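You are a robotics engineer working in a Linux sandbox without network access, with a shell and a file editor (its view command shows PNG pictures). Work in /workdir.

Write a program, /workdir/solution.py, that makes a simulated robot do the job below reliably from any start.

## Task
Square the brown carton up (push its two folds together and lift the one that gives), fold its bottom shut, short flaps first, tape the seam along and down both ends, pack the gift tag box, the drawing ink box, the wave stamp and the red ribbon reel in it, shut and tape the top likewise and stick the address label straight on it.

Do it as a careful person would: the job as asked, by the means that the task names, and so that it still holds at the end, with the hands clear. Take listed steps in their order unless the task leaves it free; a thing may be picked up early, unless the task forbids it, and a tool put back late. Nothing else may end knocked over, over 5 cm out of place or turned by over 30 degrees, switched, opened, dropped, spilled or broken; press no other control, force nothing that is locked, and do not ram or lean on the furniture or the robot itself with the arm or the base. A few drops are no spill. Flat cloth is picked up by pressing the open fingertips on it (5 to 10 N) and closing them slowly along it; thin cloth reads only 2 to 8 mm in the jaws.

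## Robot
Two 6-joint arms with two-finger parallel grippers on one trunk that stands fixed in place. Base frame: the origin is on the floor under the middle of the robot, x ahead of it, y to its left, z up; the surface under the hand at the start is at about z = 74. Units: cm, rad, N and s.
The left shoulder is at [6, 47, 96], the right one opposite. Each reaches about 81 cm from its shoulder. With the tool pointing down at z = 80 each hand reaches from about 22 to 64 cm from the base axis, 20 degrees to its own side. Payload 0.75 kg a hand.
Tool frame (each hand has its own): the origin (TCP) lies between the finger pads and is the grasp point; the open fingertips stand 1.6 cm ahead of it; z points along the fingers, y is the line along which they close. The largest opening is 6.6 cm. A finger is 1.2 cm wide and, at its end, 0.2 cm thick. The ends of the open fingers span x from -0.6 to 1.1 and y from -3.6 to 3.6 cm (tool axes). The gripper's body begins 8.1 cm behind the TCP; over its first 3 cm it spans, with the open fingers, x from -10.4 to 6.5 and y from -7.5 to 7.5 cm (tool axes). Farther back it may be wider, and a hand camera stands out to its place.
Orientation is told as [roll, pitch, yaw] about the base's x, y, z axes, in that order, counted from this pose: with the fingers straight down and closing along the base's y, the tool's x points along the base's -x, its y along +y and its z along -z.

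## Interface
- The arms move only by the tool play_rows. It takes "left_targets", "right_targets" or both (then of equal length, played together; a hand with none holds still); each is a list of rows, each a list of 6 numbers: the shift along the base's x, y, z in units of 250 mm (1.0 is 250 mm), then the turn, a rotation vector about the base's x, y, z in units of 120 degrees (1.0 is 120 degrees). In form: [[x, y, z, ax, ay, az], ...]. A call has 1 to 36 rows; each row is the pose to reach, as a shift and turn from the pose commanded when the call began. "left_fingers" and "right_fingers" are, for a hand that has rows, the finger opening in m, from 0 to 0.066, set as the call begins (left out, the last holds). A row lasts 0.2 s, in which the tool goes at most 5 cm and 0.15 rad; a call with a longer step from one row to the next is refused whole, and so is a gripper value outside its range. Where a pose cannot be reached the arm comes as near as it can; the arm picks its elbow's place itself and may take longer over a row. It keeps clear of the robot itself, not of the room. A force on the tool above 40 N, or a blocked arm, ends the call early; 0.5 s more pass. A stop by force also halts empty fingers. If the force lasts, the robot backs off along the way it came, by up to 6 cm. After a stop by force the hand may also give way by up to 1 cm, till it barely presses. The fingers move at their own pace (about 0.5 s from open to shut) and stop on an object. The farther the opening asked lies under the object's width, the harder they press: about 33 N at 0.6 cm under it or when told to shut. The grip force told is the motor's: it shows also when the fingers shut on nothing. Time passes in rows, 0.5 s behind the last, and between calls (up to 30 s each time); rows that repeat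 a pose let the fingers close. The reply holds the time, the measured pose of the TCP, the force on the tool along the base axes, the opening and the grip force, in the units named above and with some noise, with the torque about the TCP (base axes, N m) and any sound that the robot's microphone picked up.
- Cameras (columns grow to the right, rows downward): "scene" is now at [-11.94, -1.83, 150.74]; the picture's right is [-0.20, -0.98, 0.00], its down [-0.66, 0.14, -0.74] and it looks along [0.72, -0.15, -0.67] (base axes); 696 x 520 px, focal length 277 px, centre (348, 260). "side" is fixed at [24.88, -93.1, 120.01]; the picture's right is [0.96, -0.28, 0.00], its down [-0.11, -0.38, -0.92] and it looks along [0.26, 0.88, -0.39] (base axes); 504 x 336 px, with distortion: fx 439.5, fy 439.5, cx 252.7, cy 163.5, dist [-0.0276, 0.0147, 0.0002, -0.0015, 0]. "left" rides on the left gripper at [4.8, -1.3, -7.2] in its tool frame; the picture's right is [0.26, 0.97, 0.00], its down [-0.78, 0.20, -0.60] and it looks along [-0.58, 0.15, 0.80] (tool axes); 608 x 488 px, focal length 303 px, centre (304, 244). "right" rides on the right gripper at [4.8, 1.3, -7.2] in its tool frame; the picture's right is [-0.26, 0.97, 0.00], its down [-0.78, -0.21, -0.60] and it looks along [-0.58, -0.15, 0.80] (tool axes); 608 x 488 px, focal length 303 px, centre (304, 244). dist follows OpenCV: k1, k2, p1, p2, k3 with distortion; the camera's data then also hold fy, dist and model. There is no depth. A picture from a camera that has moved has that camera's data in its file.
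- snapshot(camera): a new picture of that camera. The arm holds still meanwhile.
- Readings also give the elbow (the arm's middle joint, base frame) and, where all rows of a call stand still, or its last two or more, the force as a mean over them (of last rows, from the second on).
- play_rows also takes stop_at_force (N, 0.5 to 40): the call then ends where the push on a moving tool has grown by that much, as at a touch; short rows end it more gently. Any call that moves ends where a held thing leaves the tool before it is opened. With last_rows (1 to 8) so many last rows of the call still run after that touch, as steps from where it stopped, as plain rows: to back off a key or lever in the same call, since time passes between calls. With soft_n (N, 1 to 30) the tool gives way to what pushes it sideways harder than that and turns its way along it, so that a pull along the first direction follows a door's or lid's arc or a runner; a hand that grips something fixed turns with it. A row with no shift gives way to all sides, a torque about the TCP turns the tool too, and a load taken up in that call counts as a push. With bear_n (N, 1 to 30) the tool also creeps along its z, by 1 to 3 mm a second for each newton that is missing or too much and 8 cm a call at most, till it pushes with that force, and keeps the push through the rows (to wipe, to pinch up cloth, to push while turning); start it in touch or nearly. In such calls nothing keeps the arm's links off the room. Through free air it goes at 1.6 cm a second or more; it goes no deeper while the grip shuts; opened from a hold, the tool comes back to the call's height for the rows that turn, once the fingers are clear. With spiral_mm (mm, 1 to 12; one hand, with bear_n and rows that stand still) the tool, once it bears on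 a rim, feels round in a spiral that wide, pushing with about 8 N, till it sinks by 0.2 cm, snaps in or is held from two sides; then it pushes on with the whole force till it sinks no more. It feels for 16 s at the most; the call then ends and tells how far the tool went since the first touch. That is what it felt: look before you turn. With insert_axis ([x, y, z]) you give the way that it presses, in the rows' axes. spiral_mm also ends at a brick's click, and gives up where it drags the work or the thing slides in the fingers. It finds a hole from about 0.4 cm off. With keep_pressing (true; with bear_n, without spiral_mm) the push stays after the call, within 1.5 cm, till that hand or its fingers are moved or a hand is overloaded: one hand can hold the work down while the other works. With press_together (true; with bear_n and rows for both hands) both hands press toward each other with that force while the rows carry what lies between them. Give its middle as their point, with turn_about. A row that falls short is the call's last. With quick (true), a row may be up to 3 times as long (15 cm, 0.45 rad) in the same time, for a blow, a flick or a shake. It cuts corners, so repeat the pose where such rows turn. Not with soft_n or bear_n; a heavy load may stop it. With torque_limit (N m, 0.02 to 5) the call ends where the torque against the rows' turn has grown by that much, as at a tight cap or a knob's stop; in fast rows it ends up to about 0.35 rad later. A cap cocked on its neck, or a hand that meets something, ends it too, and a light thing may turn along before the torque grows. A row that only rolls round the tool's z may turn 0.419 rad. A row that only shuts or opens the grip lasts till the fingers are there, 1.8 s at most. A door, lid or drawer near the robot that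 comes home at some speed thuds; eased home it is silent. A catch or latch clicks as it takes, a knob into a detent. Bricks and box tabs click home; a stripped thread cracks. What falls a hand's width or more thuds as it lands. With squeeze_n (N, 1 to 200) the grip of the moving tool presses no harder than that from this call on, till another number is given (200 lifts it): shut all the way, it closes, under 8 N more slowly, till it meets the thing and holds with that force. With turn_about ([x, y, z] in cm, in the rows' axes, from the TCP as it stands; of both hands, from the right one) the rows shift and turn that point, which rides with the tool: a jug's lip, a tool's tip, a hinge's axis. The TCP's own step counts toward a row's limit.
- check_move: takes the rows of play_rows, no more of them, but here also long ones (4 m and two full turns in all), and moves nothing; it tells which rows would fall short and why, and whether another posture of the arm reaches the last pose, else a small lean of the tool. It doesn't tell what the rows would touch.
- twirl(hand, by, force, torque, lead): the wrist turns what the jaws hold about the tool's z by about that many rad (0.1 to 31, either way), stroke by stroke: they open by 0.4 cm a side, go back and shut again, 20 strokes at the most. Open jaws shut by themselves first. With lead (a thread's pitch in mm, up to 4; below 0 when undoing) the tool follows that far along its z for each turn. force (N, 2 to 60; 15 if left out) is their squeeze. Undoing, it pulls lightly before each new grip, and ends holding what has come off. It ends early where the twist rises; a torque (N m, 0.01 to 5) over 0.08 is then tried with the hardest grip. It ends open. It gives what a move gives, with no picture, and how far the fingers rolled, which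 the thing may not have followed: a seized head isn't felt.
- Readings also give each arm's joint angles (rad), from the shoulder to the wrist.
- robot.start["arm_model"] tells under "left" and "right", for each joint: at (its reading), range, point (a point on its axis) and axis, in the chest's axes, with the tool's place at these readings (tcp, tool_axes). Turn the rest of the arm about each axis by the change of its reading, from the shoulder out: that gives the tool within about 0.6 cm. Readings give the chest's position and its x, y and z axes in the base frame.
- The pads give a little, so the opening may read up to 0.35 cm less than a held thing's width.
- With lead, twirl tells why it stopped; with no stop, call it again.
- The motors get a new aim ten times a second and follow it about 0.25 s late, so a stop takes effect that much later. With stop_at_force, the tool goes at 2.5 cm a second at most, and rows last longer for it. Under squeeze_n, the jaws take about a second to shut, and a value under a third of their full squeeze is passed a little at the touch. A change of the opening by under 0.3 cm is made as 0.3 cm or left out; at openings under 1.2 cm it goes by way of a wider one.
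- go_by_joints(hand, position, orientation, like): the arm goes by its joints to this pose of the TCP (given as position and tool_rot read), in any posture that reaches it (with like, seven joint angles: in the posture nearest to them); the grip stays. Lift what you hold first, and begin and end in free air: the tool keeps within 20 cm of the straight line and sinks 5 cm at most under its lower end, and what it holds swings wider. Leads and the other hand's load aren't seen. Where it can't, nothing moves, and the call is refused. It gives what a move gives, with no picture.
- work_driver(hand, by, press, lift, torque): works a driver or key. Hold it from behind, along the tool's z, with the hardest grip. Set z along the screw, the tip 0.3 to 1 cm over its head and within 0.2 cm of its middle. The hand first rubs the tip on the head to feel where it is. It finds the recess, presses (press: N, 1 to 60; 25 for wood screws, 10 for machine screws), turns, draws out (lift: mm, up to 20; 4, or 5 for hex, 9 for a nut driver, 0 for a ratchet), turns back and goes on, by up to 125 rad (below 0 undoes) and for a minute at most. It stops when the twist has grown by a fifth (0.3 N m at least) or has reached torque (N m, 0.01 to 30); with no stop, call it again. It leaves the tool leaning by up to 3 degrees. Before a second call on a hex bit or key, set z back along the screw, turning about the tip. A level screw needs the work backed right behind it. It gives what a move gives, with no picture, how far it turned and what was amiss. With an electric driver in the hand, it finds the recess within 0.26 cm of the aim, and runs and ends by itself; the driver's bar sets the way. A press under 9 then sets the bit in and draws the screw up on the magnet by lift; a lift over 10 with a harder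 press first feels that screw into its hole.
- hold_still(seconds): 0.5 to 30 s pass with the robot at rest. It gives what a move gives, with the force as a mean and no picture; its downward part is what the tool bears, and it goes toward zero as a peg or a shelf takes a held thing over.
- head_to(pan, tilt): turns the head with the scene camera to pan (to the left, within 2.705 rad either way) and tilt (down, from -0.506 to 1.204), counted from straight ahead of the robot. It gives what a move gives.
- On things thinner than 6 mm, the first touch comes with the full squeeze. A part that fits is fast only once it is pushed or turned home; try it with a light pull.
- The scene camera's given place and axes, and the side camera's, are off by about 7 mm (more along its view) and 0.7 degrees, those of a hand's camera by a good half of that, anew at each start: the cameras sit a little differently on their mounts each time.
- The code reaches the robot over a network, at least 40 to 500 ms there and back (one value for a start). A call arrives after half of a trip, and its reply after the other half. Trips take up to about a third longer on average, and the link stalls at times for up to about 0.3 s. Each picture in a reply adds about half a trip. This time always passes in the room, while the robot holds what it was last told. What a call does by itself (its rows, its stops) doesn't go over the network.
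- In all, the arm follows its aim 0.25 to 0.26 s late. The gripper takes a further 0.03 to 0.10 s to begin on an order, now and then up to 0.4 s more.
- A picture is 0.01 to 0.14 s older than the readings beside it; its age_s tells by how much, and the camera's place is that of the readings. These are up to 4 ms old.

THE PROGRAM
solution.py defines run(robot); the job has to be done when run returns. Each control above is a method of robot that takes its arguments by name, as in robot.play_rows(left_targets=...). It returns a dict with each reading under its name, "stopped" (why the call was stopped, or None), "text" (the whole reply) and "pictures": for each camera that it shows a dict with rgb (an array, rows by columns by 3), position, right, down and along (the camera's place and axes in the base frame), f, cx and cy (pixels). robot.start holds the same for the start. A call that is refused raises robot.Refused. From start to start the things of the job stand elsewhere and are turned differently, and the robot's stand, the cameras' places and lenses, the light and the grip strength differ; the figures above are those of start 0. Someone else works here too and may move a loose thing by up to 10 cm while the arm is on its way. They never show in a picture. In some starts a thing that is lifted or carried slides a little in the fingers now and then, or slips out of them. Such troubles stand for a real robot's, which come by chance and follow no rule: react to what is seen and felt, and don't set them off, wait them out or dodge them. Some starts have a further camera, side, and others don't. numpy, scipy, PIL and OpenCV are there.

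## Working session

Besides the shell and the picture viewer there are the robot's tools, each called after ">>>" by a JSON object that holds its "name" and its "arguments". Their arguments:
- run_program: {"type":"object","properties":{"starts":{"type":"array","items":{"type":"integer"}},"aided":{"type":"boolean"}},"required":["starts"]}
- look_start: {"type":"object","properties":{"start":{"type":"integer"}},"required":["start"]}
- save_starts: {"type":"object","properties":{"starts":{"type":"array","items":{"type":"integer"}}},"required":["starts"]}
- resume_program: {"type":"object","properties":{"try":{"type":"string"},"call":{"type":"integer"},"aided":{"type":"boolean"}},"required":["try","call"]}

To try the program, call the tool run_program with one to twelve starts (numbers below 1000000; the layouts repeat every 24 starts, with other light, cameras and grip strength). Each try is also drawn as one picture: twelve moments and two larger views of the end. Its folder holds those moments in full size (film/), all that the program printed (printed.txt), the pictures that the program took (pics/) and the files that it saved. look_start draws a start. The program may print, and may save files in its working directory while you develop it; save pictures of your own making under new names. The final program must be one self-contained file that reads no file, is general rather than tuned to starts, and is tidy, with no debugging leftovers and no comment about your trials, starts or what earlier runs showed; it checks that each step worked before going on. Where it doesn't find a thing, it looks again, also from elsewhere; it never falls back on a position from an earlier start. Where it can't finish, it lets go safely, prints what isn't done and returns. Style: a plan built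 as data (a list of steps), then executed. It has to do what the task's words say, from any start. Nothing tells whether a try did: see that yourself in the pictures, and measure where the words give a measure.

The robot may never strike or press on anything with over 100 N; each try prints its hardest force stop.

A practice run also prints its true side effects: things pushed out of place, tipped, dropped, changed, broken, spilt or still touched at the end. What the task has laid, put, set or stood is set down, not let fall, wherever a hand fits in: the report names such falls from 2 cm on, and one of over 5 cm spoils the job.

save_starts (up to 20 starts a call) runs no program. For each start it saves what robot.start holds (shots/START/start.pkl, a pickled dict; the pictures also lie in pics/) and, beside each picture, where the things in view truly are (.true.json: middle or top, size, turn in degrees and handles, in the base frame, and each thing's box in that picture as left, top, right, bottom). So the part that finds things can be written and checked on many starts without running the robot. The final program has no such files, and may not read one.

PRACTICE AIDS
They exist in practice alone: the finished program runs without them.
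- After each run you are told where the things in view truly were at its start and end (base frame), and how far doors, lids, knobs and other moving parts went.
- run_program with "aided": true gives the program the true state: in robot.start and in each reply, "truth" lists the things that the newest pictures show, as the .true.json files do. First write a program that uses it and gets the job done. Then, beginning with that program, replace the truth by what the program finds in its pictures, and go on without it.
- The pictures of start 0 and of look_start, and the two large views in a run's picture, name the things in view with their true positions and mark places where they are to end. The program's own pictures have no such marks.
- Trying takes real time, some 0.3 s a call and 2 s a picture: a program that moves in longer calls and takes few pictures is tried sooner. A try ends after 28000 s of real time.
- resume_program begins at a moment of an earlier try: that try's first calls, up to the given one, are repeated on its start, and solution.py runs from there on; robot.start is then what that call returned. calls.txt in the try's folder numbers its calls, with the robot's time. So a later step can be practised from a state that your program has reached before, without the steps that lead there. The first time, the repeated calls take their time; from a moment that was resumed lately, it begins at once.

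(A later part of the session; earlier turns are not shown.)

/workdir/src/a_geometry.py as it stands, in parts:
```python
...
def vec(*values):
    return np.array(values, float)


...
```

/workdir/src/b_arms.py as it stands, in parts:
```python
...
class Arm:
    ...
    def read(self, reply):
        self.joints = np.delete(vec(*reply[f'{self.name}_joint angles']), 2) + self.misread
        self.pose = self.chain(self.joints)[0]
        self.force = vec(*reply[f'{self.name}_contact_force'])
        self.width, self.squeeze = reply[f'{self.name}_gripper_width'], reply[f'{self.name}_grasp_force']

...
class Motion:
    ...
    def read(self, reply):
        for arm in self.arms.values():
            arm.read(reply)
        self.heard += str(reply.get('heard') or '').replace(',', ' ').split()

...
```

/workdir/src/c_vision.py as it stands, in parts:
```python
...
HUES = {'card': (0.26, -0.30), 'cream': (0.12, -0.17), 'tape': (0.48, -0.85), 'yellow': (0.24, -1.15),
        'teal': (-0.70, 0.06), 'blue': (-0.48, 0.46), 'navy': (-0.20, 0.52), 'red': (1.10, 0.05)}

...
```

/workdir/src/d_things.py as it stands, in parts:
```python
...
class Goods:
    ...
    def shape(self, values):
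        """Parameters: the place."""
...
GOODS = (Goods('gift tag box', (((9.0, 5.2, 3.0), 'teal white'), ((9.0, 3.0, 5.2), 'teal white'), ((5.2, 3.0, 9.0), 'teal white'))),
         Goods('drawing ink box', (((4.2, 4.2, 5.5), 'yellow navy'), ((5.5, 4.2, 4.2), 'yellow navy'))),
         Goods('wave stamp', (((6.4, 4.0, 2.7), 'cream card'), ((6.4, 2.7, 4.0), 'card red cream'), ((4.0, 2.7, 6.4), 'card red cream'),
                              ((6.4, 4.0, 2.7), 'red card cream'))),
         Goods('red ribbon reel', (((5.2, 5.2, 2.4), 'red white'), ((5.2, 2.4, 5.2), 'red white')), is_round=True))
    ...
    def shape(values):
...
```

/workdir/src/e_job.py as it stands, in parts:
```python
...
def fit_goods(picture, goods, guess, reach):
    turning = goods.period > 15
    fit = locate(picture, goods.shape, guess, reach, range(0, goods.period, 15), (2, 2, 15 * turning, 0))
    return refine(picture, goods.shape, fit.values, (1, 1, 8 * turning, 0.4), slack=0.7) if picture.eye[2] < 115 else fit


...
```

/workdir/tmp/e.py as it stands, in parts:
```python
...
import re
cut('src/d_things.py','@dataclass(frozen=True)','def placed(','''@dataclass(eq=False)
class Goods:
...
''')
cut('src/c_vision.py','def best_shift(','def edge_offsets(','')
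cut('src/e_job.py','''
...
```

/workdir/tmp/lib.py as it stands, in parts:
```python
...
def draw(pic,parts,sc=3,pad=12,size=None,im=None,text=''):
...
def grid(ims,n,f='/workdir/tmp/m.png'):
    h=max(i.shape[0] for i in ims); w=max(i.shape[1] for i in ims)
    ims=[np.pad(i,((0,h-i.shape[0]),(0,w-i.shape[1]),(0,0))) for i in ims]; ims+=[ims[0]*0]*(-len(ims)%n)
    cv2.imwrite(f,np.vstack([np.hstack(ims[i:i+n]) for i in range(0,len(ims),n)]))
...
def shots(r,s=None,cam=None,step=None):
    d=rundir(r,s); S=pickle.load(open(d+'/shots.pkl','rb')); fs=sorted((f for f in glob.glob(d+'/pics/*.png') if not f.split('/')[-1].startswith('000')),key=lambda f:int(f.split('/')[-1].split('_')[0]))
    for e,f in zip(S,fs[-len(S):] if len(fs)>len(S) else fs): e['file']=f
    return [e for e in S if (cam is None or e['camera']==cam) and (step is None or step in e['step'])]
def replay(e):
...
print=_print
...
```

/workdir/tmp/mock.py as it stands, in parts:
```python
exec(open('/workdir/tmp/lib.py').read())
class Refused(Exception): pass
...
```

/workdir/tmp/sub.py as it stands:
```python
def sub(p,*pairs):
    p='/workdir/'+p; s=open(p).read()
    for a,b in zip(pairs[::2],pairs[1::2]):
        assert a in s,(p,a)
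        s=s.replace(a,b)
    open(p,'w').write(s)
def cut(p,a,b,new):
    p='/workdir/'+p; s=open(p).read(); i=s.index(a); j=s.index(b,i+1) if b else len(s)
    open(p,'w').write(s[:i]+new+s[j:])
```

```bash
cd /workdir; cat src/f_handling.py src/z_plan.py
```

```text
# ---------------------------------------------------------------- taking and setting down

GUN_GRIP, GUN_CENTRE = vec(4.5, 0, -0.5), vec(9.4, 1.8, 0)
GUN_HULL = np.vstack([cuboid((-6.5, 24.7), (-4.4, 1), (-2.9, 2.9)), drum(12.6, 2.5, 5.3, (-2.9, 2.9), 8)])
GUN_WEIGHT = 4.4
WORKING_GRIPS, CARRYING_GRIPS = ((42, 180), (47, 180), (36, 180)), ((42, 180), (15, 0), (5, 0))


def hand_points(width):
    fingers = [(x, side * y, TIP - d) for d in np.arange(0, 8.2, 1.35) for side in (1, -1)
               for x in (-0.35 - 0.15 * d, 0.85 + 0.25 * d) for y in (width / 2, width / 2 + 0.2 + 0.4 * d)]
    return np.vstack([fingers, cuboid((-2.2, 2.2), np.linspace(-8, 8, 7), (-7,)), cuboid((4, 6.5), (-3, 0, 3), (-7, -9))])


def obstacles(job, but=None):
    """Upright blocks around what stands on the table: (x, y, yaw), half length, half width, top."""
    blocks = [(goods.place[:3], *(vec(*goods.size[:2]) / 2 * (0.9 if goods.is_round else 1)), TABLE + goods.size[2])
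              for goods in job.goods if goods is not but and goods.place is not None]
    blocks.append((job.label[:3] + level(job.label[2]) * 2.2, 7.5, 6.2, LABEL_HEIGHT + 0.5))
    if job.gun is not None:
        blocks.append((job.gun + level(job.gun[2]) * 9 + level(job.gun[2] + 90) * 1.7, 15.7, 6.2, TABLE + 5.8))
    if job.tube is not None:
        blocks.append((job.tube[:3] + level(job.tube[2] - 90) * 7, 12.3, 17.2, TABLE + 1))
    if job.box is not None:
        blocks.append((vec(*job.box.middle[:2], job.box.heading), LENGTH / 2 + 1, WIDTH / 2 + 2, job.floor - 2))
    return blocks


def clearance(points, blocks):
    least = 9.0
    for (x, y, yaw), half_length, half_width, top in blocks:
        local = (points - vec(x, y, top)) @ yawed(yaw)
        beyond = np.column_stack([abs(local[:, :2]) - (half_length, half_width), local[:, 2]])
        least = min(least, (np.linalg.norm(beyond.clip(0), axis=1) + beyond.max(1).clip(None, 0)).min())
    return least


@dataclass(frozen=True)
class Grasp:
    """askew: how far the hand is turned from the thing's length; beyond: how far beyond its middle the fingertips take it."""
    heading: float
    tilt: float
    askew: float = 0.0
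    beyond: float = 0.0

    def pose(self, goods, place):
        ahead = self.beyond + goods.depth / 2 * math.tan(math.radians(self.tilt))
        return tip_at(at_height(place, place[3] + goods.size[2] - goods.depth) + level(self.heading) * ahead, aim(self.heading, self.tilt))


def span(goods, askew):
    """How wide a thing is between fingers that stand askew to it."""
    return goods.size[1] / cosd(askew) + 1.3 * abs(math.tan(math.radians(askew)))


def opening_for(goods, askew=0):
    return min(WIDEST, span(goods, askew) + 1.9)


def merit(job, hand, goods, place, grasp):
    """How well a hand can come down around a thing; below 0 if it cannot."""
    pose = grasp.pose(goods, place)
    room, joints = job.arms[hand].posture_for([shifted(pose, UP * 7), pose])
    if room < 0.04 or span(goods, grasp.askew) > WIDEST - 0.8:
        return -9.0
    clear = clearance(pose[0] + hand_points(opening_for(goods, grasp.askew)) @ pose[1].T, obstacles(job, goods))
    return min(clear - 0.2, 1.0) + min(room, 0.3) * (clear > 0.2) * (joints[4] > 0) - abs(grasp.tilt - 20) * 0.004 - abs(grasp.askew) * 0.015


def best_grasp(job, hand, goods, place, tilts=(20, 8, 30, 42), askews=(0,), beyond=0.0):
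    """(merit, grasp) of the best way to take a thing."""
    outward = heading_of(place[:3] - job.arms[hand].shoulder)
    grasps = [Grasp(wrap(place[2] + turn + askew), tilt, askew, beyond) for turn in range(0, 360, goods.period) for askew in askews for tilt in tilts]
    return max(((merit(job, hand, goods, place, grasp) - abs(wrap(grasp.heading - outward)) * 0.001, grasp)
                for grasp in grasps if abs(wrap(grasp.heading - outward)) < 125), key=lambda option: option[0])


def search_goods(job, goods):
    """Look for a thing that is not where it was; it may have tumbled."""
    goods.place = None
    taken = obstacles(job)
    for picture in views(job):
        fits = [(fit_goods(picture, replace(goods, lie=lie), vec(48, y, 0, TABLE), 22), lie) for lie in range(len(goods.lies)) for y in (5, -25, -55, -85)]
        fits = [(fit, lie) for fit, lie in fits if fit.good and fit.edges > 0.65 and clearance(at_height(fit.values, TABLE - 2)[None], taken) > 0]
        log('search', goods.name, *[(lie, np.round(fit.values[:3]).tolist(), round(fit.edges * 100), round(fit.fill * 100)) for fit, lie in fits])
        if fits:
            fit, goods.lie = max(fits, key=lambda option: option[0].edges + 0.3 * option[0].fill)
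            goods.place = np.append(fit.values[:3], TABLE)
            return
    raise Trouble(f'the {goods.name} is not to be seen')


def look_closely(job, hand, goods):
    """Where the hand's camera sees a thing, or None; if it does not lie as was thought, the other ways are tried."""
    picture = job.look(hand)
    fit = fit_goods(picture, goods, goods.place, 13)
    if fit.good and fit.edges > 0.75:
        return fit.values
    fits = [fit_goods(picture, replace(goods, lie=lie), goods.place, 13) for lie in range(len(goods.lies))]
    lie = max(range(len(fits)), key=lambda lie: fits[lie].good * (fits[lie].edges + 0.15 * (lie == goods.lie)))
    log('lies', goods.name, lie, [(round(fit.edges * 100), round(fit.fill * 100)) for fit in fits])
    if not fits[lie].good:
        return None
    goods.lie = lie
    return fits[lie].values


def close_in(job, hand, goods, grasp):
    """Bring the open fingers around a thing by the hand's camera; returns the grasp as it then is, or None if the thing is elsewhere."""
    planned, lie = goods.place, goods.lie
    for first in (True, False):
        place = look_closely(job, hand, goods) if first else find_goods(job.look(hand), goods, goods.place, 3)
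        if place is None: log('lost', goods.name, first)
        if place is None and first:
            goods.place = None
            return None
        if place is None:
            break
        goods.place = np.append(place[:3], TABLE)
        turn = 0 if goods.period == 15 else wrap(place[2] + grasp.askew - grasp.heading, goods.period)
        log(goods.name, hand, round(grasp.heading), grasp.tilt, grasp.askew, 'moved', place[:2] - planned[:2], round(turn), 'z', place[3] - 74, 'err', ti(goods.name) and place[:2] - ti(goods.name)[0][:2])
        if norm(place[:2] - planned[:2]) > 4 or abs(turn) > 12 or goods.lie != lie:
            return None
        grasp, place[3] = replace(grasp, heading=grasp.heading + turn), TABLE + np.clip(place[3] - TABLE, -0.4, 0.6)
        pose = grasp.pose(goods, place)
        job.move({hand: shifted(pose, UP * (goods.depth + 1.3))}, speed=8)
        job.settle(hand, within=0.15)
    return grasp if job.descend(hand, pose) else None


def pick(job, hand, goods, **choices):
    """Take a thing from the table; False if this hand cannot get at it."""
    arm = job.arms[hand]
    for _ in range(5):
        if goods.place is None:
            search_goods(job, goods)
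        worth, grasp = best_grasp(job, hand, goods, goods.place, **choices)
        if worth < -1:
            return False
        pose = grasp.pose(goods, goods.place)
        job.travel({hand: [shifted(pose, UP * 9 - level(grasp.heading) * (6 - grasp.tilt / 10)), pose]}, job.floor, {hand: opening_for(goods, grasp.askew)})
        grasp = close_in(job, hand, goods, grasp)
        if grasp is None:
            continue
        job.grip(hand, 0, 6, squeeze_n=16)
        log('   width', arm.width)
        if not goods.size[1] - 0.65 < arm.width < span(goods, grasp.askew) + 0.35:
            raise Trouble(f'the {goods.name} is not rightly in the fingers ({arm.width} cm)')
        corners = goods.shape(vec(*goods.place[:2], grasp.heading - grasp.askew, TABLE))[0][1]
        arm.load = (corners - arm.pose[0]) @ arm.pose[1]
        job.held[hand], goods.place = (goods, grasp), None
        job.shift(hand, UP * 2.5, speed=6)
        return True
    raise Trouble(f'the {goods.name} does not stay where it is seen')


def check_hold(job, hand):
    if job.arms[hand].width < job.held[hand][0].size[1] - 1:
        raise Slipped(f'the {job.held[hand][0].name} has slipped')


def put(job, hand, place):
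    """Set what a hand holds down on the table."""
    goods, grasp = job.held[hand]
    pose = replace(grasp, heading=place[2] + grasp.askew).pose(goods, place)
    job.travel({hand: [shifted(pose, UP * 2), pose]}, job.floor)
    check_hold(job, hand)
    job.settle(hand, within=0.4)
    job.move({hand: shifted(pose, -UP * 0.15)}, speed=4, hold=1)
    job.arms[hand].load, job.held[hand], goods.place = None, None, place
    job.grip(hand, opening_for(goods, grasp.askew), 3)
    job.shift(hand, UP * (goods.depth + 2), speed=8)


def room_for(job, goods, place):
    body = placed(cuboid(*(np.linspace(-size / 2, size / 2, 4) for size in goods.size[:2]), (-2,)), place, TABLE)
    return min(clearance(body, obstacles(job, goods)), body[:, 0].min() - job.edge)


def drag(job, ways, force):
    """Press with the fingertips at the first pose of each way and drag what is under them along it."""
    job.press({hand: way[0] for hand, way in ways.items()}, force)
    job.move({hand: way[1:] for hand, way in ways.items()}, speed=6, hold=2)
    job.move({hand: shifted(way[-1], UP * 2.5) for hand, way in ways.items()}, speed=8, push=dict.fromkeys(ways, NONE))


def raking_way(goods, place, by, axes):
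    """The fingertips on top of a thing, a little behind its middle so that it does not tip."""
    top = at_height(place, TABLE + goods.size[2] + 0.4) - unit(by) * 1.1 - unit(at_height(axes[:, 2], 0)) * 0.3
    return [tip_at(top + by * share, axes) for share in (0, 0.5, 1)]


def plan_rake(job, goods):
    """The hand, its axes and the shift that bring a thing best within reach."""
    place, options = goods.place, []
    for by in (level(heading) * distance for distance in (5, 8, 12) for heading in range(90, 271, 20)):
        target = place + np.append(by, 0)
        on_table = target[1] <= max(place[1], job.label[1] + 2)
        if not on_table or room_for(job, goods, target) < 0.5 or room_for(job, goods, (place + target) / 2) < -0.5:
            continue
        worth = max(best_grasp(job, hand, goods, target)[0] for hand in HANDS) + 0.2 * abs(unit(by) @ level(place[2]))
        for hand, tilt, turn in itertools.product(HANDS, (28, 38, 46), (0, -25, 25)):
            axes = aim(heading_of(place[:3] - job.arms[hand].shoulder) + turn, tilt)
            way = raking_way(goods, place, by, axes)
            clear = min(clearance(tcp + hand_points(0) @ axes.T, obstacles(job, goods)) for tcp, _ in way)
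            if clear > 0.3 and job.arms[hand].posture_for([shifted(way[0], UP * 6)] + way)[0] > 0.04:
                options.append((worth + min(clear, 1.5) * 0.3 - norm(by) * 0.01 - tilt * 0.003, hand, axes, by))
    if not options:
        raise Trouble(f'no hand can get at the {goods.name}')
    return max(options, key=lambda option: option[0])[1:]


def rake(job, goods):
    """Slide a thing that no hand can take to where one can."""
    hand, axes, by = plan_rake(job, goods)
    planned = goods.place
    way = raking_way(goods, planned, by, axes)
    job.park(OTHER[hand])
    job.travel({hand: [shifted(way[0], UP * 7 - unit(at_height(axes[:, 2], 0)) * 3)] + way}, job.floor, {hand: 5})
    job.settle(hand)
    place = look_closely(job, hand, goods)
    log('rake', goods.name, hand, planned, place, by, ti(goods.name))
    goods.place = None if place is None else np.append(place[:3], TABLE)
    if place is None or norm(place[:2] - planned[:2]) > 4:
        return
    way = raking_way(goods, place, by, axes)
    job.move({hand: shifted(way[0], UP * 2)}, speed=8, fingers={hand: 0})
    job.settle(hand)
    drag(job, {hand: way}, 5)
    goods.place[:2] += by[:2]


def free_place(job, hand, spots):
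    """Of these spots, the first one with room for what a hand holds and where the right hand can take it again."""
    goods, grasp = job.held[hand]
    options = []
    for rank, (x, y) in enumerate(spots):
        outward = heading_of(vec(x, y, 0) - job.arms[hand].shoulder)
        for turn in (0, -35, 35):
            place = vec(x, y, outward + turn, TABLE)
            worth = min(room_for(job, goods, place) - 0.5, merit(job, hand, goods, place, replace(grasp, heading=place[2] + grasp.askew)))
            if worth > 0 and hand == 'left':
                worth = min(worth, best_grasp(job, 'right', goods, place, (20, 30))[0])
            if worth > 0.9:
                return place
            options.append((worth, -rank, turn, place))
    worth, _, _, place = max(options, key=lambda option: option[:3])
    if worth < -0.5:
        raise Trouble(f'there is no room for the {goods.name}')
    return place


def is_aside(job, goods):
    return goods.place is not None and goods.place[1] < -66


def shelf_spots(job):
    return [(job.edge + x, y) for x, y in ((7, -90), (19, -89), (7, -78), (19, -77), (8, -100), (28, -78))]


def set_down(job, hand):
    """The right hand sets what it holds aside; the left one sets it in the middle, for the right one to take."""
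    middle = [(job.edge + x, y) for y in (1, 4, -2, 12) for x in (8, 12, 5, 16, 20)]
    put(job, hand, free_place(job, hand, middle if hand == 'left' else shelf_spots(job)))


def move_one(job, hands, waiting):
    """Move the one of these goods that is best to take; False if none of the hands can take any."""
    for choices in ({}, dict(tilts=(30, 42, 47), askews=(-32, -24, -14, -7, 7, 14, 24, 32)))[:len(hands)]:
        options = [(best_grasp(job, hand, goods, goods.place, **choices)[0], hand, goods) for hand in hands for goods in waiting]
        worth, hand, goods = max(options, key=lambda o: o[0] + 2 * (o[1] == 'right' and o[0] > 0.3))
        if worth > 0.3:
            job.park(OTHER[hand])
            if pick(job, hand, goods, **choices):
                set_down(job, hand)
            return True
    if 'left' in hands:
        rake(job, goods)
    return 'left' in hands


def move_aside(job, hands):
    """Carry the goods out of the carton's way to the right."""
    for _ in range(16):
        for goods in job.goods:
            if goods.place is None:
                search_goods(job, goods)
        waiting = [goods for goods in job.goods if not is_aside(job, goods)]
        if not waiting or not move_one(job, hands, waiting):
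            return
    raise Trouble('the goods are still in the way')


def gun_way(place, grip):
    """From above the lying gun down to its handle.  grip: the hand's tilt and roll."""
    pose = at_height(place, GUN_MIDDLE) + yawed(place[2]) @ GUN_GRIP, aim(place[2], *grip)
    return [shifted(pose, UP * 8), pose]


def easiest(arm, ways):
    """The key of the first way that leaves the joints room enough, else of the one that leaves most."""
    return max(ways, key=lambda key: min(arm.posture_for([shifted(ways[key][0], UP * 3)] + ways[key])[0], 0.12))


def take_gun(job, grips=WORKING_GRIPS):
    arm = job.right
    if arm.load is not None:
        return
    for _ in range(4):
        planned = job.gun
        grip = easiest(arm, {grip: gun_way(planned, grip) for grip in grips})
        job.travel({'right': gun_way(planned, grip)}, job.floor, {'right': 5.5})
        job.gun = find_gun(job.look('right'), planned, 12)
        t = SPY.fresh.get('blue tape gun')
        log('gun', grip, planned, job.gun, t and (t['handles'], t['yaw']))
        if job.gun is None:
            job.gun = next((found for picture in views(job) if (found := find_gun(picture, planned, 16)) is not None), planned)
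        elif norm(job.gun[:2] - planned[:2]) < 3.5 and abs(job.gun[2] - planned[2]) < 8:
            break
    else:
        raise Trouble('the tape gun is not to be found')
    pose = gun_way(job.gun, grip)[1]
    job.move({'right': shifted(pose, UP * 3.5)}, speed=10)
    job.settle('right')
    job.move({'right': pose}, speed=6, hold=1)
    job.grip('right', 0, 5, squeeze_n=200)
    if not 1.6 < arm.width < 3.0:
        raise Trouble(f'the tape gun is not rightly in the fingers ({arm.width} cm)')
    if job.gun_home is None:
        job.gun_home = job.gun
    arm.load, job.gun, job.gun_grip = (GUN_HULL - GUN_GRIP) @ aim(0, *grip), None, grip
    job.gun_hold = vec(4.7, 0, 0), aim(0, grip[0] + 4, grip[1])
    job.shift('right', UP * 4, speed=6, push={'right': UP * GUN_WEIGHT})


def lay_gun(job, place):
    """Lay the gun down at a place; turned a little about its middle, if the wrist would have to pass its dead point."""
    places = {turn: place + (yawed(place[2]) - yawed(place[2] + turn)) @ GUN_CENTRE + UP * turn for turn in (0, 5, 10, -5, 15, -10, 20, -15, -20)}
    place = places[easiest(job.right, {turn: gun_way(turned, job.gun_grip) for turn, turned in places.items()})]
    pose = gun_way(place, job.gun_grip)[1]
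    job.travel({'right': [shifted(pose, UP * 5), pose]}, job.floor + 1.5, push={'right': UP * GUN_WEIGHT})
    job.move({'right': shifted(pose, UP * 0.6)}, speed=4, push={'right': NONE}, hold=1)
    job.right.load, job.gun = None, place
    job.grip('right', 5.5)
    job.shift('right', UP * 6 - level(place[2]) * job.gun_grip[0] / 20, speed=8)


def park_gun(job):
    take_gun(job, CARRYING_GRIPS)
    lay_gun(job, vec(job.edge + 12, -63, 0))


def return_gun(job):
    take_gun(job)
    lay_gun(job, job.gun_home)


# ---------------------------------------------------------------- the plan

ATTEMPTS = 4
PLAN = [
    ('find the things and calibrate the arms', calibrate),
    ('move the tape gun aside', park_gun),
    ('move the near goods aside', move_aside, ('right',)),
    ('lay the flat carton out', lay_out_carton),
    ('move the other goods aside', move_aside, HANDS),
    ('square the carton up', square_carton),
    ('stand it on its top flaps', stand_up),
    ('fold the short bottom flaps', fold_short_flaps),
    ('fold the long bottom flaps', fold_long_flaps),
    ('tape the bottom', tape_seam),
    ('lay the tape gun aside', park_gun),
    ('check the bottom tape', check_tape, park_gun),
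    ('slide the carton between the hands', slide_box, -15, -3),
    ('turn it over', turn_over),
    ('spread its long flaps', spread_flaps),
    ('pack the gift tag box', pack, 'gift tag box', 4.7, 2.8, 25, 2),
    ('pack the drawing ink box', pack, 'drawing ink box', 0, -3.7, 0, 0),
    ('pack the wave stamp', pack, 'wave stamp', -4, 2.8, -22, 0),
    ('pack the red ribbon reel', pack, 'red ribbon reel', 0, 3.2, 0, 0),
    ('turn its ends to the hands', turn_round),
    ('fold the short top flaps', fold_short_flaps),
    ('fold the long top flaps', fold_long_flaps),
    ('tape the top', tape_seam),
    ('put the tape gun back', return_gun),
    ('check the top tape', check_tape, return_gun),
    ('slide the carton away from the label feeder', drag_box, -16, -29),
    ('take the address label', take_label),
    ('lay the label on the top', lay_label),
    ('press the label down', press_label),
    ('check the label with the hands clear', check_label),
]


def note_loss(job, hand):
    """What a hand held has slipped out: it is to be looked for."""
    arm = job.arms[hand]
    if job.held[hand]:
        job.held[hand][0].place = None
    else:
        job.gun = vec(*(arm.pose[0] - gun_axes(job) @ job.gun_hold[0])[:2], heading_of(gun_axes(job)[:, 0]))
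    arm.load = job.held[hand] = None


def recover(job):
    """Let go of the carton, bring both hands into free air and set down the goods that they hold."""
    job.stay(HANDS, 4, push=dict.fromkeys(HANDS, NONE))
    for hand, arm in job.arms.items():
        arm.bearing = NONE
        if arm.load is not None and arm.width < 1.2:
            note_loss(job, hand)
        if arm.load is None and arm.width > 0.1 and arm.squeeze > 4:
            job.grip(hand, arm.width + 1.5)
        if arm.load is None and arm.goal[0][2] < job.floor:
            job.shift(hand, UP * 2 - arm.goal[1][:, 2] * 2, speed=6)
    job.lift(HANDS, job.floor + 2)
    job.take_stock()
    for hand in HANDS:
        if job.held[hand]:
            set_down(job, hand)


def leave_off(job):
    if job.right.load is not None:
        return_gun(job)
    job.park()


def attempt(job, what, act, *arguments):
    try:
        act(job, *arguments)
        return True
    except Exception as trouble:
        print(f'Trouble in "{what}": {trouble}')
        return False


def execute(job, plan):
    for number, step in enumerate(plan):
        for _ in range(ATTEMPTS):
            if attempt(job, *step):
                break
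            any(attempt(job, 'recover', recover) for _ in range(ATTEMPTS))
        else:
            attempt(job, 'leave off', leave_off)
            print('Not done:', '; '.join(what for what, *_ in plan[number:]))
            return
    print('All steps are done.')


def run(robot):
    execute(Job(robot), PLAN)
```

```bash
cd /workdir; cat src/h_tape.py
```

```text
# ---------------------------------------------------------------- taping

ROLLER = vec(23.5, -3.2, 0)
ROLL, TAPE_WIDTH = vec(12.45, 2.7, 0), 4.8
# The roller's way, counted from the middle of the carton's top: (along, up, lean of the gun, push along, push up).
TO_FAR_END = [(15, -3, 4, 0, 0), (14.5, -6, 0, 0, 0)]
UP_FAR_END = [(11.6, -6, 0, -6, 0), (11.6, -4, 3, -6, 0), (11.6, -2, 6, -6, 0)]
ONTO_TOP = [(11.6, 0, 9, -5, 0), (11.9, 2.2, 12, 0, 0), (9.5, 2.2, 17, 0, 0), (9, 1.3, 18, 0, -5), (7.3, 1.3, 21, 0, -6), (5.3, 1.3, 24, 0, -6)]
ALONG_TOP = [(2, 1.3, 30, 0, -6), (-1.5, 1.3, 36, 0, -6), (-5, 1.3, 42, 0, -6), (-8, 1.3, 46, 0, -6)]
DOWN_NEAR_END = [(-10.5, 1, 49, 0, 0), (-13.2, 0.6, 52, 0, 0), (-13, -1.5, 55, 0, 0), (-11.6, -3, 57, 4, 0), (-11.6, -4.8, 58, 4, 0),
                 (-11.6, -6.6, 58, 4, 0)]
CUT = [(-11.6, -6.6, 44, 4, 0), (-11.6, -6.6, 36, 4, 0), (-11.8, -6.6, 30, 4, 0), (-12, -6.6, 24, 5, 0)]


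def roller_at(box, along, up):
    return box.top + box.along * along + UP * up


def gun_at(job, along, up, lean, across=0.0):
    """The tool pose that puts the gun's roller there."""
    box = job.box
    x, y = box.along * sind(lean) - UP * cosd(lean), box.along * cosd(lean) + UP * sind(lean)
    axes = np.column_stack([x, y, np.cross(x, y)])
    return roller_at(box, along, up) + box.across * across + axes @ (job.gun_hold[0] - ROLLER), axes @ job.gun_hold[1]


def gun_axes(job):
    return job.right.pose[1] @ job.gun_hold[1].T


def on_gun(job, points):
    """Where points of the held gun are."""
    return job.right.pose[0] + (points - job.gun_hold[0]) @ gun_axes(job).T


def sight_gun(job, shift_spread, bank_spread):
    """See how far the hand is off to the side and how far the gun has turned in it; returns how many of its parts were seen."""
    picture, axes = job.look(), gun_axes(job)
    view = (picture.eye - on_gun(job, ROLL)) @ axes
    facing = [level(heading_of(view) + turn) for turn in range(-60, 61, 15)]
    parts = [('tape', TAPE_WIDTH, [ROLL + way * 5.3 for way in facing])]
    if abs(view[0]) < 1.8 * abs(view[1]):
        parts += [('tape', TAPE_WIDTH, [ROLLER + way * 1.2 for way in facing]),
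                  ('blue', 2.8 + 2.1 * abs(view[2] / view[1]), [vec(x, 0, 0) for x in np.arange(-4.5, 2)])]
    rows = []
    for paint, width, points in parts:
        seen = [(point[0], offset) for point in points
                if (offset := band_offset(picture, paint, on_gun(job, point), axes[:, 2], width)) is not None and abs(offset) < 5 * shift_spread]
        if seen:
            x, offset = np.median(seen, 0)
            rows.append((1, math.radians(x - job.gun_hold[0][0]), offset))
            log('    part', paint, x, len(seen), offset)
    table = np.array(rows + [(0.3 / shift_spread, 0, 0), (0, 0.3 / bank_spread, 0)])
    shift, bank = np.linalg.lstsq(table[:, :2], table[:, 2], rcond=None)[0]
    job.right.seen_off(axes[:, 2] * shift)
    job.gun_hold = job.gun_hold[0], rot_y(math.radians(bank)) @ job.gun_hold[1]
    tg(shift, bank)
    return len(rows)


def roll_tape(job, stages):
    """Lead the roller along its way: in the middle by sight, and on the top by feel."""
    box, arm = job.box, job.right
    for along, up, lean, push_along, push_up in stages:
        job.move({'right': gun_at(job, along, up, lean)}, speed=3.5, spin=0.3, hold=1,
                 push={'right': box.along * push_along + UP * (push_up + GUN_WEIGHT)})
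        log('stage', along, up, lean, 'w', arm.width, len(job.heard))
        sight_gun(job, 0.3, 1.5)
        off = on_gun(job, ROLLER) - roller_at(box, along, up)
        arm.trim = arm.trim - box.across * 0.6 * np.clip(off @ box.across, -1, 1)
        if push_up:
            arm.seen_off(-UP * 0.7 * np.clip(off[2], -1.5, 1.5))


def hold_flaps(job):
    """Press both long flaps down with the open left hand."""
    box = job.box
    pose = tip_at(box.top - box.along * 4, aim(box.heading - 28, 45))
    job.travel({'left': [shifted(pose, UP * 7), pose]}, job.floor, {'left': WIDEST})
    job.settle('left')
    job.move({'left': shifted(pose, UP * 1.5)}, speed=5)
    if job.press({'left': pose}, 11)['left'] > 1.6:
        raise Trouble('the flaps do not lie flat')
    box.folds[:] = 90
    find_box(job, park=())


def hold_at(job, along, across):
    """Shift the left hand to press elsewhere on the top."""
    box = job.box
    pose = tip_at(box.top + box.along * along + box.across * across, aim(box.heading - 65, 55))
    job.shift('left', UP * 2.5, speed=8, push={'left': NONE})
    job.move({'left': shifted(pose, UP * 2.5)}, fingers={'left': 0})
    job.settle('left')
    job.press({'left': pose}, 13)


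def start_tape(job):
    """Set the tape's end on the far end wall and roll up it; the roll is heard paying out once the tape has stuck."""
    arm = job.right
    for spread in ((1.5, 5), (0.5, 2)):
        job.move({'right': gun_at(job, 15, 2, 12)}, speed=10)
        job.settle('right')
        if sight_gun(job, *spread) < 2:
            raise Trouble('the tape gun is not to be seen in the hand')
    arm.bearing = (ROLLER - job.gun_hold[0]) @ job.gun_hold[1]
    for _ in range(4):
        roll_tape(job, TO_FAR_END)
        job.heard = []
        roll_tape(job, UP_FAR_END)
        if 'rip' in job.heard:
            return
        arm.seen_off(job.box.along * 1.3)
    raise Trouble('the tape does not stick')


def cut_tape(job):
    """Lean the gun's blade into the tape till it is heard to part."""
    job.heard = []
    roll_tape(job, CUT[:-1])
    if 'snap' not in job.heard:
        roll_tape(job, CUT[-1:])
    job.move({'right': gun_at(job, -16.5, -5, 36)}, speed=5, push={'right': UP * GUN_WEIGHT})
    job.right.bearing = NONE
    job.shift('right', UP * 12, speed=10)


def tape_seam(job):
    find_box(job)
    take_gun(job)
    stages = TO_FAR_END + UP_FAR_END + ONTO_TOP + ALONG_TOP + DOWN_NEAR_END + CUT
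    job.travel({'right': [gun_at(job, 15, 0, 10, -16), gun_at(job, 15, 2, 12)] + [gun_at(job, *stage[:3]) for stage in stages]},
               LOW_FLOOR, push={'right': UP * GUN_WEIGHT})
    hold_flaps(job)
    start_tape(job)
    roll_tape(job, ONTO_TOP)
    hold_at(job, 0, 5.2)
    roll_tape(job, ALONG_TOP)
    hold_at(job, 2, 0.5)
    job.stay(['left'], 2, push={'left': -job.box.along * 3 - UP * 14})
    roll_tape(job, DOWN_NEAR_END)
    cut_tape(job)
    job.stay(['left'], 2, push={'left': NONE})
    job.shift('left', UP * 3, speed=8)
    job.park('left')


def check_tape(job, put_away):
    """The tape has to lie on the middle of the top and reach down the near end; if it does not, tape once more."""
    box = find_box(job)
    picture = job.look()
    spots = [(along, 0) for along in range(-8, 9, 4)] + [(-10.35, -1.5), (-10.35, -3)]
    offsets = [band_offset(picture, 'tape', roller_at(box, *spot), box.across, TAPE_WIDTH) for spot in spots]
    log('tape', *offsets, '|', *[band_offset(picture, 'tape', roller_at(box, -10.35, -d), box.across, TAPE_WIDTH) for d in (4, 5, 6, 7, 8)])
    if sum(offset is None or abs(offset) > 2 for offset in offsets) > 2:
        tape_seam(job)
        put_away(job)
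        raise Trouble('the tape did not cover the seam')


# ---------------------------------------------------------------- turning the carton over

PIVOT = 3.4


def by_sides(pivot, heading, turn=0, clear=0.0):
    """Both hands at the carton's long walls, the right one turned so far about the line between them."""
    leftward, half = level(heading + 90), WIDTH / 2 + BOARD + clear
    askew = np.interp(heading, (-29, -8), (1, 0))
    return {'right': tip_at(pivot - leftward * half, aim(heading + 90, 90, 180 - turn) @ rot_y(math.radians(-17 * cosd(turn)))),
            'left': tip_at(pivot + leftward * half, aim(heading - 81 + 24 * askew, 72 - 16 * askew))}


def squeeze(heading, force):
    return {'right': level(heading + 90) * force, 'left': -level(heading + 90) * force}


def take_sides(job, pivot, onward, width, force):
    heading = job.box.heading
    job.travel(each_hand([by_sides(pivot + UP * 5, heading, clear=5), by_sides(pivot, heading)] + onward), job.floor, {'left': 0, 'right': width})
    job.move(by_sides(pivot, heading, clear=3), speed=8)
    job.settle(*HANDS)
    job.move(by_sides(pivot, heading, clear=0.3), speed=4)
    job.move(by_sides(pivot, heading), hold=4, push=squeeze(heading, force))
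    arms('squeezed')


def leave_sides(job, pivot, turn):
    job.move(by_sides(pivot, job.box.heading, turn, 1), hold=2, push=dict.fromkeys(HANDS, NONE))
    job.move(by_sides(pivot + UP * 3, job.box.heading, turn, 5), speed=8)


def slide_box(job, y, heading):
    """Slide the carton on its flaps between both hands."""
    for _ in range(4):
        box = find_box(job)
        shift, turn = at_height(work_spot(job, y) - box.middle, 0), heading - box.heading
        if norm(shift) < 2.5 and abs(turn) < 7:
            return
        pivot = box.middle - UP * 2
        stages = [(pivot + shift * share, box.heading + turn * share) for share in (1 / 3, 2 / 3, 1)]
        take_sides(job, pivot, [by_sides(*stage) for stage in stages], WIDEST, 4)
        for stage in stages:
            job.move(by_sides(*stage), speed=6, push=squeeze(stage[1], 4))
        box.middle, box.heading = box.middle + shift, heading
        leave_sides(job, pivot + shift, 0)
    raise Trouble('the carton does not come into place')


def turn_over(job):
    """Lift the carton between both hands and turn it onto its taped bottom.  It is held near its open end, so its weight helps."""
    box = find_box(job)
    high, low = at_height(box.middle, TABLE + 16), at_height(box.middle, ON_BOTTOM + PIVOT)
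    carry = [by_sides(high, box.heading, turn) for turn in range(0, 181, 15)] + [by_sides(low + UP * 3, box.heading, 180)]
    take_sides(job, box.middle - UP * PIVOT, carry, 4, 6.5)
    job.move(each_hand(carry[:1]), speed=7); tc('up', True)
    job.move(each_hand(carry[1:7]), speed=7); tc('half', True)
    job.move(each_hand(carry[7:13]), speed=7); tc('over', True)
    job.move(each_hand(carry[13:]), speed=7); tc('low', True)
    job.move(by_sides(low - UP * 0.3, box.heading, 180), speed=4, hold=1)
    job.box, job.floor = Box(at_height(low, ON_BOTTOM), box.heading, -box.skew), ON_BOTTOM + 15
    leave_sides(job, low, 180)
    find_box(job)


# ---------------------------------------------------------------- packing

def spread_flaps(job):
    """Bend the long flaps outward, out of the hand's way."""
    for _ in range(3):
        box = find_box(job)
        if max(box.folds[:2]) < -15:
            return
        outward = {'left': box.across, 'right': -box.across}

        def hands(out, up):
            return {hand: tip_at(box.middle + outward[hand] * ((WIDTH + BOARD) / 2 + out) + UP * (LONG_HINGE + up),
                                 aim(heading_of(-outward[hand]) + 25 * (hand == 'left'), 40)) for hand in HANDS}

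        way = [hands(*stage) for stage in ((-2.7, 5.2), (0, 5.2), (2.5, 4.5), (4, 3.3), (4.6, 2.3))]
        job.travel(each_hand([hands(-2.7, 10.5)] + way), job.floor, {'left': 0, 'right': 5})
        job.settle(*HANDS)
        job.move(way[0], speed=6)
        job.move(each_hand(way[1:]), speed=4, hold=4, push={hand: outward[hand] * 3 - UP * 2 for hand in HANDS})
        arms('spread'); tc('', True)
        job.move(hands(1, 11), push=dict.fromkeys(HANDS, NONE))
        box.folds[:2] = -28
    raise Trouble('the long flaps do not stay spread')


def pack(job, name, along, across, slant, beyond):
    """Set a thing down in the carton.  slant: how far the hand leans toward the end where the thing goes."""
    goods = next(goods for goods in job.goods if goods.name == name)
    box, arm = find_box(job), job.right
    for _ in range(5):
        if pick(job, 'right', goods, tilts=(22,), beyond=beyond):
            break
        move_one(job, HANDS, [goods])
    else:
        raise Trouble(f'the right hand cannot get at the {goods.name}')
    axes = about(box.across, -slant) @ aim(heading_of(box.across * across), 22)
    foot = TABLE + 2 * BOARD - (arm.load @ axes[2]).min()

    def pose(share, z):
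        return at_height(box.middle, z) + box.along * along * share + box.across * across, axes

    job.travel({'right': [pose(0.7, box.top[2] + 11), pose(1, foot)]}, job.floor)
    job.settle('right')
    job.move({'right': pose(0.7, foot + 5)}, speed=8)
    job.settle('right')
    job.move({'right': pose(1, foot + 3.5)}, speed=5)
    check_hold(job, 'right')
    job.lower('right', pose(1, foot - 0.5))
    arms('in', ['right']); job.look('right'); log('   before', ti(goods.name))
    arm.load, job.held['right'] = None, None
    job.grip('right', min(WIDEST, arm.width + 1.2), 3)
    job.move({'right': [pose(1, arm.goal[0][2] + 2), pose(0.7, arm.goal[0][2] + 5), pose(0.7, box.top[2] + 10)]}, speed=8)
    job.look('right'); log('   after', ti(goods.name))


# ---------------------------------------------------------------- the label

LABEL_ASIDE = 2.4


def shut_shape(values):
    """The taped carton.  Parameters: x, y, heading, height of its top."""
    a, b = LENGTH / 2 + BOARD, WIDTH / 2 + BOARD
    return [('card tape', placed(cuboid((-a, a), (-b, b), (-2 * HALF_HEIGHT, 0)), values, values[3]))]


def sheet_shape(values):
    """The label in the air.  Parameters: the middle of its near edge, then its heading, slope and bank."""
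    axes = Rotation.from_euler('ZYX', values[3:], degrees=True).as_matrix()
    return [('white', values[:3] + cuboid((0, 11.4), (-3.8, 3.8), (0,)) @ axes.T)]


def label_over(box, above, ahead):
    return tip_at(box.top + box.across * LABEL_ASIDE + box.along * (ahead - 4.6) + UP * above, aim(box.heading, 70, -90))


def drag_box(job, y, heading):
    """Slide the shut carton with the fingertips of both hands on its top."""
    for _ in range(4):
        box = find_box(job)
        shift, turn = at_height(work_spot(job, y) - box.middle, 0), heading - box.heading
        if norm(shift) < 2.5 and abs(turn) < 8:
            return
        spots = {'left': (-5, 4.5, -60, 45), 'right': (4, -4.5, 45, 25)}
        ways = {hand: [tip_at(box.top + UP * 0.3 + shift * share + yawed(box.heading + turn * share) @ vec(along, across, 0), aim(toward, tilt))
                       for share in np.linspace(0, 1, 5)] for hand, (along, across, toward, tilt) in spots.items()}
        if job.left.posture_for(ways['left'])[0] < 0.05:
            ways = {'right': [tip_at(box.top + UP * 0.3 + shift * share, aim(45, 25)) for share in (0, 1)]}
        job.travel({hand: [shifted(way[0], UP * 2.5)] + way for hand, way in ways.items()}, job.floor, dict.fromkeys(ways, 0))
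        job.settle(*ways)
        drag(job, ways, 7)
        box.middle, box.heading = box.middle + shift, heading
    raise Trouble('the carton does not come into place')


def take_label(job):
    """Pinch the label's free edge and draw it off the feeder."""
    arm = job.left
    seen = find_label(job.look(), job.label, 12)
    job.label = job.label if seen is None else seen
    edge, heading = at_height(job.label, LABEL_HEIGHT) - level(job.label[2]) * 5.7, job.label[2]

    def pose(back, above):
        return edge - level(heading) * (0.4 + back) + UP * (0.5 + above), aim(heading, 70, -90)

    job.travel({'left': [pose(6, 2), pose(0, 0), pose(11, 14), label_over(job.box, 10, 1.5)]}, job.floor, {'left': 3})
    for back, above, slack in ((6, 2, 2.5), (3, 0.6, 1)):
        job.move({'left': pose(back, above)}, speed=6)
        job.settle('left')
        fit = refine(job.look('left'), sheet_shape, vec(*edge, heading, 0, 0), (2, 2, 1, 6, 4, 4), slack=slack, on_dark=True)
        log('label', fit.values - vec(*edge, heading, 0, 0), fit.edges, fit.fill, fit.shown, ti('address label'))
        if not fit.good:
            raise Trouble('the label is not to be seen from the hand')
        edge, heading = fit.values[:3], fit.values[3]
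    job.move({'left': pose(0, 0)}, speed=4)
    job.settle('left', within=0.15)
    for back in (0, 0.4):
        job.move({'left': pose(back, 0)}, speed=4)
        job.grip('left', 0, 5, squeeze_n=200)
        arms('pinch', ['left'])
        if arm.width < 0.25:
            break
        job.grip('left', 3)
    else:
        job.move({'left': pose(6, 2)}, speed=6)
        raise Trouble('more than the label is in the fingers')
    job.move({'left': [pose(3, 0), pose(7, 1), pose(11, 6), pose(11, 14)]}, speed=6)
    job.move({'left': label_over(job.box, 10, 1.5)}, speed=10)
    if find_label(job.look(), job.label, 1) is not None:
        raise Trouble('the label is still on the feeder')


def dab(box, along, across):
    return tip_at(box.top + box.along * along + box.across * across, aim(box.heading + 70, 18))


def lay_label(job):
    """Lower the label, far end first, onto the top as the left camera sees it; the right hand holds it while the left one lets go."""
    box = seen = find_box(job, park=('right',))
    job.move({'left': label_over(box, 10, 1.5)}, speed=10)
    job.settle('left')
    fit = refine(job.look('left'), shut_shape, vec(*box.middle[:2], box.heading, box.top[2]), (1.5, 1.5, 4, 1), slack=2.5)
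    if fit.edges > 0.5:
        seen = Box(vec(*fit.values[:2], fit.values[3] - HALF_HEIGHT), fit.values[2])
    log('over', seen.middle - box.middle, seen.heading - box.heading, fit.edges, ti('address label'))
    job.move({'left': label_over(seen, 7.5, 1.5)}, speed=5)
    job.settle('left')
    job.move({'left': [label_over(seen, *stage) for stage in ((6, 1.5), (4.5, 1), (3, 0.5), (1.5, 0.1), (0.7, 0))]}, speed=4, hold=1)
    spot = dab(box, 2, LABEL_ASIDE)
    job.travel({'right': [shifted(spot, UP * 3), spot]}, job.floor + 3, {'right': 0})
    job.settle('right')
    job.press({'right': spot}, 6)
    job.grip('left', 1.2)
    job.move({'left': [label_over(seen, *stage) for stage in ((1, -2), (1.5, -6), (9, -8))]}, speed=4)
    job.shift('right', UP * 3, speed=6, push={'right': NONE})


def label_on_box(job):
    """How far along and across the top the label lies, and how far it is turned."""
    box = find_box(job)
    place = find_label(job.look(), vec(*box.top[:2], box.heading, box.top[2] + 0.1), 8)
    if place is None:
        raise Trouble('the label is not on the carton')
    off = at_height(place - np.append(box.top, 0), 0)
    log('on box', off @ box.along, off @ box.across, wrap(place[2] - box.heading, 180), ti('address label'))
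    return off @ box.along, off @ box.across, wrap(place[2] - box.heading, 180)


def press_label(job):
    along, across, _ = label_on_box(job)
    spots = [dab(job.box, along + x, across + y) for x, y in ((-1.5, 0), (-4.4, 0), (-4.4, 2.4), (0, 2.4), (4.4, 2.4), (4.4, -2.4), (0, -2.4), (-4.4, -2.4))]
    job.travel({'right': [shifted(spots[0], UP * 3)] + spots}, job.floor, {'right': 0})
    job.settle('right')
    job.press({'right': spots[0]}, 6)
    for spot in spots[1:]:
        job.shift('right', UP * 1.8, speed=6, push={'right': NONE})
        job.move({'right': shifted(spot, UP * 1.8)}, speed=8)
        job.move({'right': spot}, speed=4, hold=2, push={'right': -UP * 6})
    job.shift('right', UP * 3, speed=6, push={'right': NONE})


def check_label(job):
    if abs(label_on_box(job)[2]) > 8:
        raise Trouble('the label does not lie straight')
```

```bash
cd /workdir; python3 - <<'E'
import sys; sys.path.insert(0,'tmp')
from sub import sub
sub('src/c_vision.py',"'red': (1.10, 0.05)}","'red': (1.10, 0.05), 'rubber': (0.73, -0.35)}")
sub('src/d_things.py',"""((6.4, 2.7, 4.0), 'card red cream'), ((4.0, 2.7, 6.4), 'card red cream'),
                              ((6.4, 4.0, 2.7), 'red card cream'))),""","""((6.4, 2.7, 4.0), 'card rubber cream'), ((4.0, 2.7, 6.4), 'card rubber cream'),
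                              ((6.4, 4.0, 2.7), 'rubber card cream'))),""")
E
cat > tmp/e2.py <<'E'
exec(open('/workdir/tmp/lib.py').read())
ims=[]
for e in [e for e in shots(82,19) if 335<e['t']<420]:
    job,pic=replay(e); v=vec(38.4,5,97,74)
    print(e['t'],e['camera'])
    for lie in range(4):
        g=replace(GOODS[2],lie=lie)
        f=fit_goods(pic,g,vec(40,4,0,74),13); print('  ',lie,f.values,round(f.edges,2),round(f.fill,2),round(f.shown,2))
        if len(ims)<16: ims.append(draw(pic,g.shape(f.values),size=200,text=str(lie)))
grid(ims,4)
E
python3 tmp/e2.py
```

```text
344.9 scene
   0 [39.19  5.05 97.49 74.  ] 0.91 0.67 0.99
   1 [ 48.43  -7.02 109.54  74.  ] 0.48 0.92 0.98
   2 [ 46.15  -6.35 108.56  74.  ] 0.41 0.91 0.98
   3 [39.19  5.05 97.49 74.  ] 0.91 0.67 0.99
349.0 right
   0 [ 40.57 -11.24   0.    74.  ] 0.0 0.0 0.0
   1 [38.51  5.42 96.7  73.3 ] 0.93 0.96 0.92
   2 [38.35  2.53 99.4  74.12] 0.47 0.74 0.72
   3 [38.53  5.98 84.7  73.97] 0.27 0.71 1.0
353.4 scene
   0 [39.19  5.05 97.53 74.  ] 0.91 0.67 0.99
   1 [ 48.41  -7.02 109.47  74.  ] 0.5 0.92 0.98
   2 [ 46.18  -6.43 108.05  74.  ] 0.39 0.91 0.98
   3 [39.19  5.05 97.53 74.  ] 0.91 0.67 0.99
357.6 right
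   0 [25.19 -6.19  0.   74.  ] 0.0 0.0 0.0
   1 [38.71  5.41 96.66 73.37] 0.94 0.96 0.96
   2 [38.93  3.94 95.96 73.91] 0.48 0.77 0.97
   3 [38.76  6.06 84.57 73.99] 0.26 0.71 1.0
362.0 scene
   0 [39.2   5.05 97.52 74.  ] 0.91 0.67 0.99
   1 [ 48.42  -7.02 109.24  74.  ] 0.48 0.92 0.98
   2 [ 46.15  -6.34 108.49  74.  ] 0.41 0.91 0.98
   3 [39.2   5.05 97.52 74.  ] 0.91 0.67 0.99
366.4 right
   0 [ 41.85 -10.74   0.    74.  ] 0.0 0.0 0.0
   1 [38.65  5.39 96.65 73.34] 0.93 0.96 0.88
   2 [39.07  2.83 96.2  74.01] 0.49 0.75 0.75
   3 [39.18  6.32 96.55 73.92] 0.43 0.72 1.0
370.7 scene
   0 [39.19  5.04 97.29 74.  ] 0.91 0.67 0.99
   1 [ 48.43  -7.02 109.4   74.  ] 0.48 0.92 0.98
   2 [ 46.15  -6.35 108.39  74.  ] 0.39 0.91 0.98
   3 [39.19  5.04 97.29 74.  ] 0.91 0.67 0.99
374.9 right
   0 [ 43.58 -10.94   0.    74.  ] 0.0 0.0 0.0
   1 [38.54  5.48 96.78 73.3 ] 0.94 0.95 1.0
   2 [38.83  4.03 95.09 73.79] 0.48 0.77 1.0
   3 [39.07  6.36 96.7  73.98] 0.42 0.71 1.0
379.2 scene
   0 [39.19  5.04 97.57 74.  ] 0.91 0.67 0.99
   1 [ 48.42  -7.02 109.27  74.  ] 0.47 0.92 0.98
   2 [ 46.14  -6.34 108.53  74.  ] 0.41 0.91 0.98
   3 [39.19  5.04 97.57 74.  ] 0.91 0.67 0.99
383.4 right
   0 [ 48.   -11.17   0.    74.  ] 0.0 0.0 0.0
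   1 [38.6   5.38 96.62 73.33] 0.95 0.96 0.97
   2 [38.82  3.97 95.99 73.75] 0.5 0.79 0.98
   3 [39.15  6.26 96.7  73.99] 0.42 0.71 1.0
387.7 scene
   0 [39.19  5.05 97.49 74.  ] 0.91 0.67 0.99
   1 [ 48.43  -7.02 109.45  74.  ] 0.48 0.92 0.98
   2 [ 46.18  -6.45 108.01  74.  ] 0.38 0.93 0.98
   3 [39.19  5.05 97.49 74.  ] 0.91 0.67 0.99
396.1 right
   0 [ 37.77 -10.27   0.    74.  ] 0.0 0.0 0.0
   1 [38.5   5.47 96.77 73.27] 0.94 0.96 0.95
   2 [38.3   2.49 99.46 74.12] 0.46 0.72 0.73
   3 [38.52  6.01 84.61 73.97] 0.27 0.71 1.0
400.4 scene
   0 [39.19  5.05 97.51 74.  ] 0.91 0.67 0.99
   1 [ 48.42  -7.01 109.43  74.  ] 0.48 0.92 0.98
   2 [ 46.16  -6.34 108.55  74.  ] 0.41 0.91 0.98
   3 [39.19  5.05 97.51 74.  ] 0.91 0.67 0.99
404.6 right
   0 [38.78 -7.9   0.   74.  ] 0.0 0.0 0.0
   1 [38.51  5.44 96.75 73.29] 0.92 0.96 0.85
   2 [38.27  2.77 96.85 74.05] 0.37 0.74 0.72
   3 [38.53  5.89 84.58 74.02] 0.26 0.7 1.0
408.9 scene
   0 [39.19  5.05 97.54 74.  ] 0.91 0.67 0.99
   1 [ 48.43  -7.02 109.33  74.  ] 0.5 0.92 0.98
   2 [ 46.15  -6.37 108.39  74.  ] 0.39 0.92 0.98
   3 [39.19  5.05 97.54 74.  ] 0.91 0.67 0.99
413.1 right
   0 [ 46.26 -11.31   0.    74.  ] 0.0 0.0 0.0
   1 [38.55  5.45 96.67 73.31] 0.94 0.96 0.96
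   2 [38.32  2.47 99.5  74.13] 0.45 0.71 0.72
   3 [39.08  6.32 96.58 73.98] 0.42 0.71 1.0
417.4 scene
   0 [39.2   5.05 97.5  74.  ] 0.91 0.67 0.99
   1 [ 48.42  -7.02 109.29  74.  ] 0.48 0.92 0.98
   2 [ 46.17  -6.43 108.07  74.  ] 0.39 0.91 0.98
   3 [39.2   5.05 97.5  74.  ] 0.91 0.67 0.99
```

```bash
cd /workdir; sed -n 1,20p tmp/t14.py | cut -c1-200; time python3 tmp/t.py 2>&1 | tail -5; nproc; free -g | head -2
```

```text
exec(open('/workdir/tmp/mock.py').read())
import traceback,warnings; warnings.simplefilter('ignore')
log=tc=tg=ti=arms=lambda *a,**k: None
Motion.feel=lambda s,p: (s.move(p),dict.fromkeys(p,0.))[1]
def look_closely(job,h,g): return g.place.copy()
def find_gun(p,g,r): return g
def find_goods(p,goods,g,r): return g.copy()
_pick=pick
def pick(job,hand,goods,**k):
    m.width=lambda h,w:max(w,goods.size[1]); w,g=best_grasp(job,hand,goods,job.places[goods],**k); o.append(f'{hand[0]}:{goods.name.split()[-2]}:{g.tilt}:{g.askew}' if g.askew else hand[0]); return _p
_rake=rake
def rake(job,goods): o.append('RAKE '+goods.name); m.width=lambda h,w:w; _rake(job,goods)
for s in range(24):
    job,m=mockjob(s); o=[]; t0=time.time()
    try:
        if s==0:
            for hand in HANDS:
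                for x,y,z,h,t in LOOKOUTS[hand]: job.travel({hand:(vec(x,y,z),aim(h,t))},LOW_FLOOR+5); o.append(round(job.arms[hand].room(job.arms[hand].joints),2))
                job.park()
        job.park(); m.width=lambda h,w:max(w,2.1); home=job.gun; park_gun(job); o.append(job.gun_grip)
     lay the label on the top 0.12 ('left', 6, [41.0, -12.0, 95.0], 53.1)
ok 847.1999999999998 0 454
16 [ 53.5  11.9 -14.   81.5]
    FEEDER slide the carton between the hands 0.9 ('left', [46.0, -3.0, 85.0])
ok 846.4999999999998 2 457
2
               total        used        free      shared  buff/cache   available
Mem:               3           0           3           0           0           3
real	0m16.107s
user	0m15.966s
sys	0m0.102s
```

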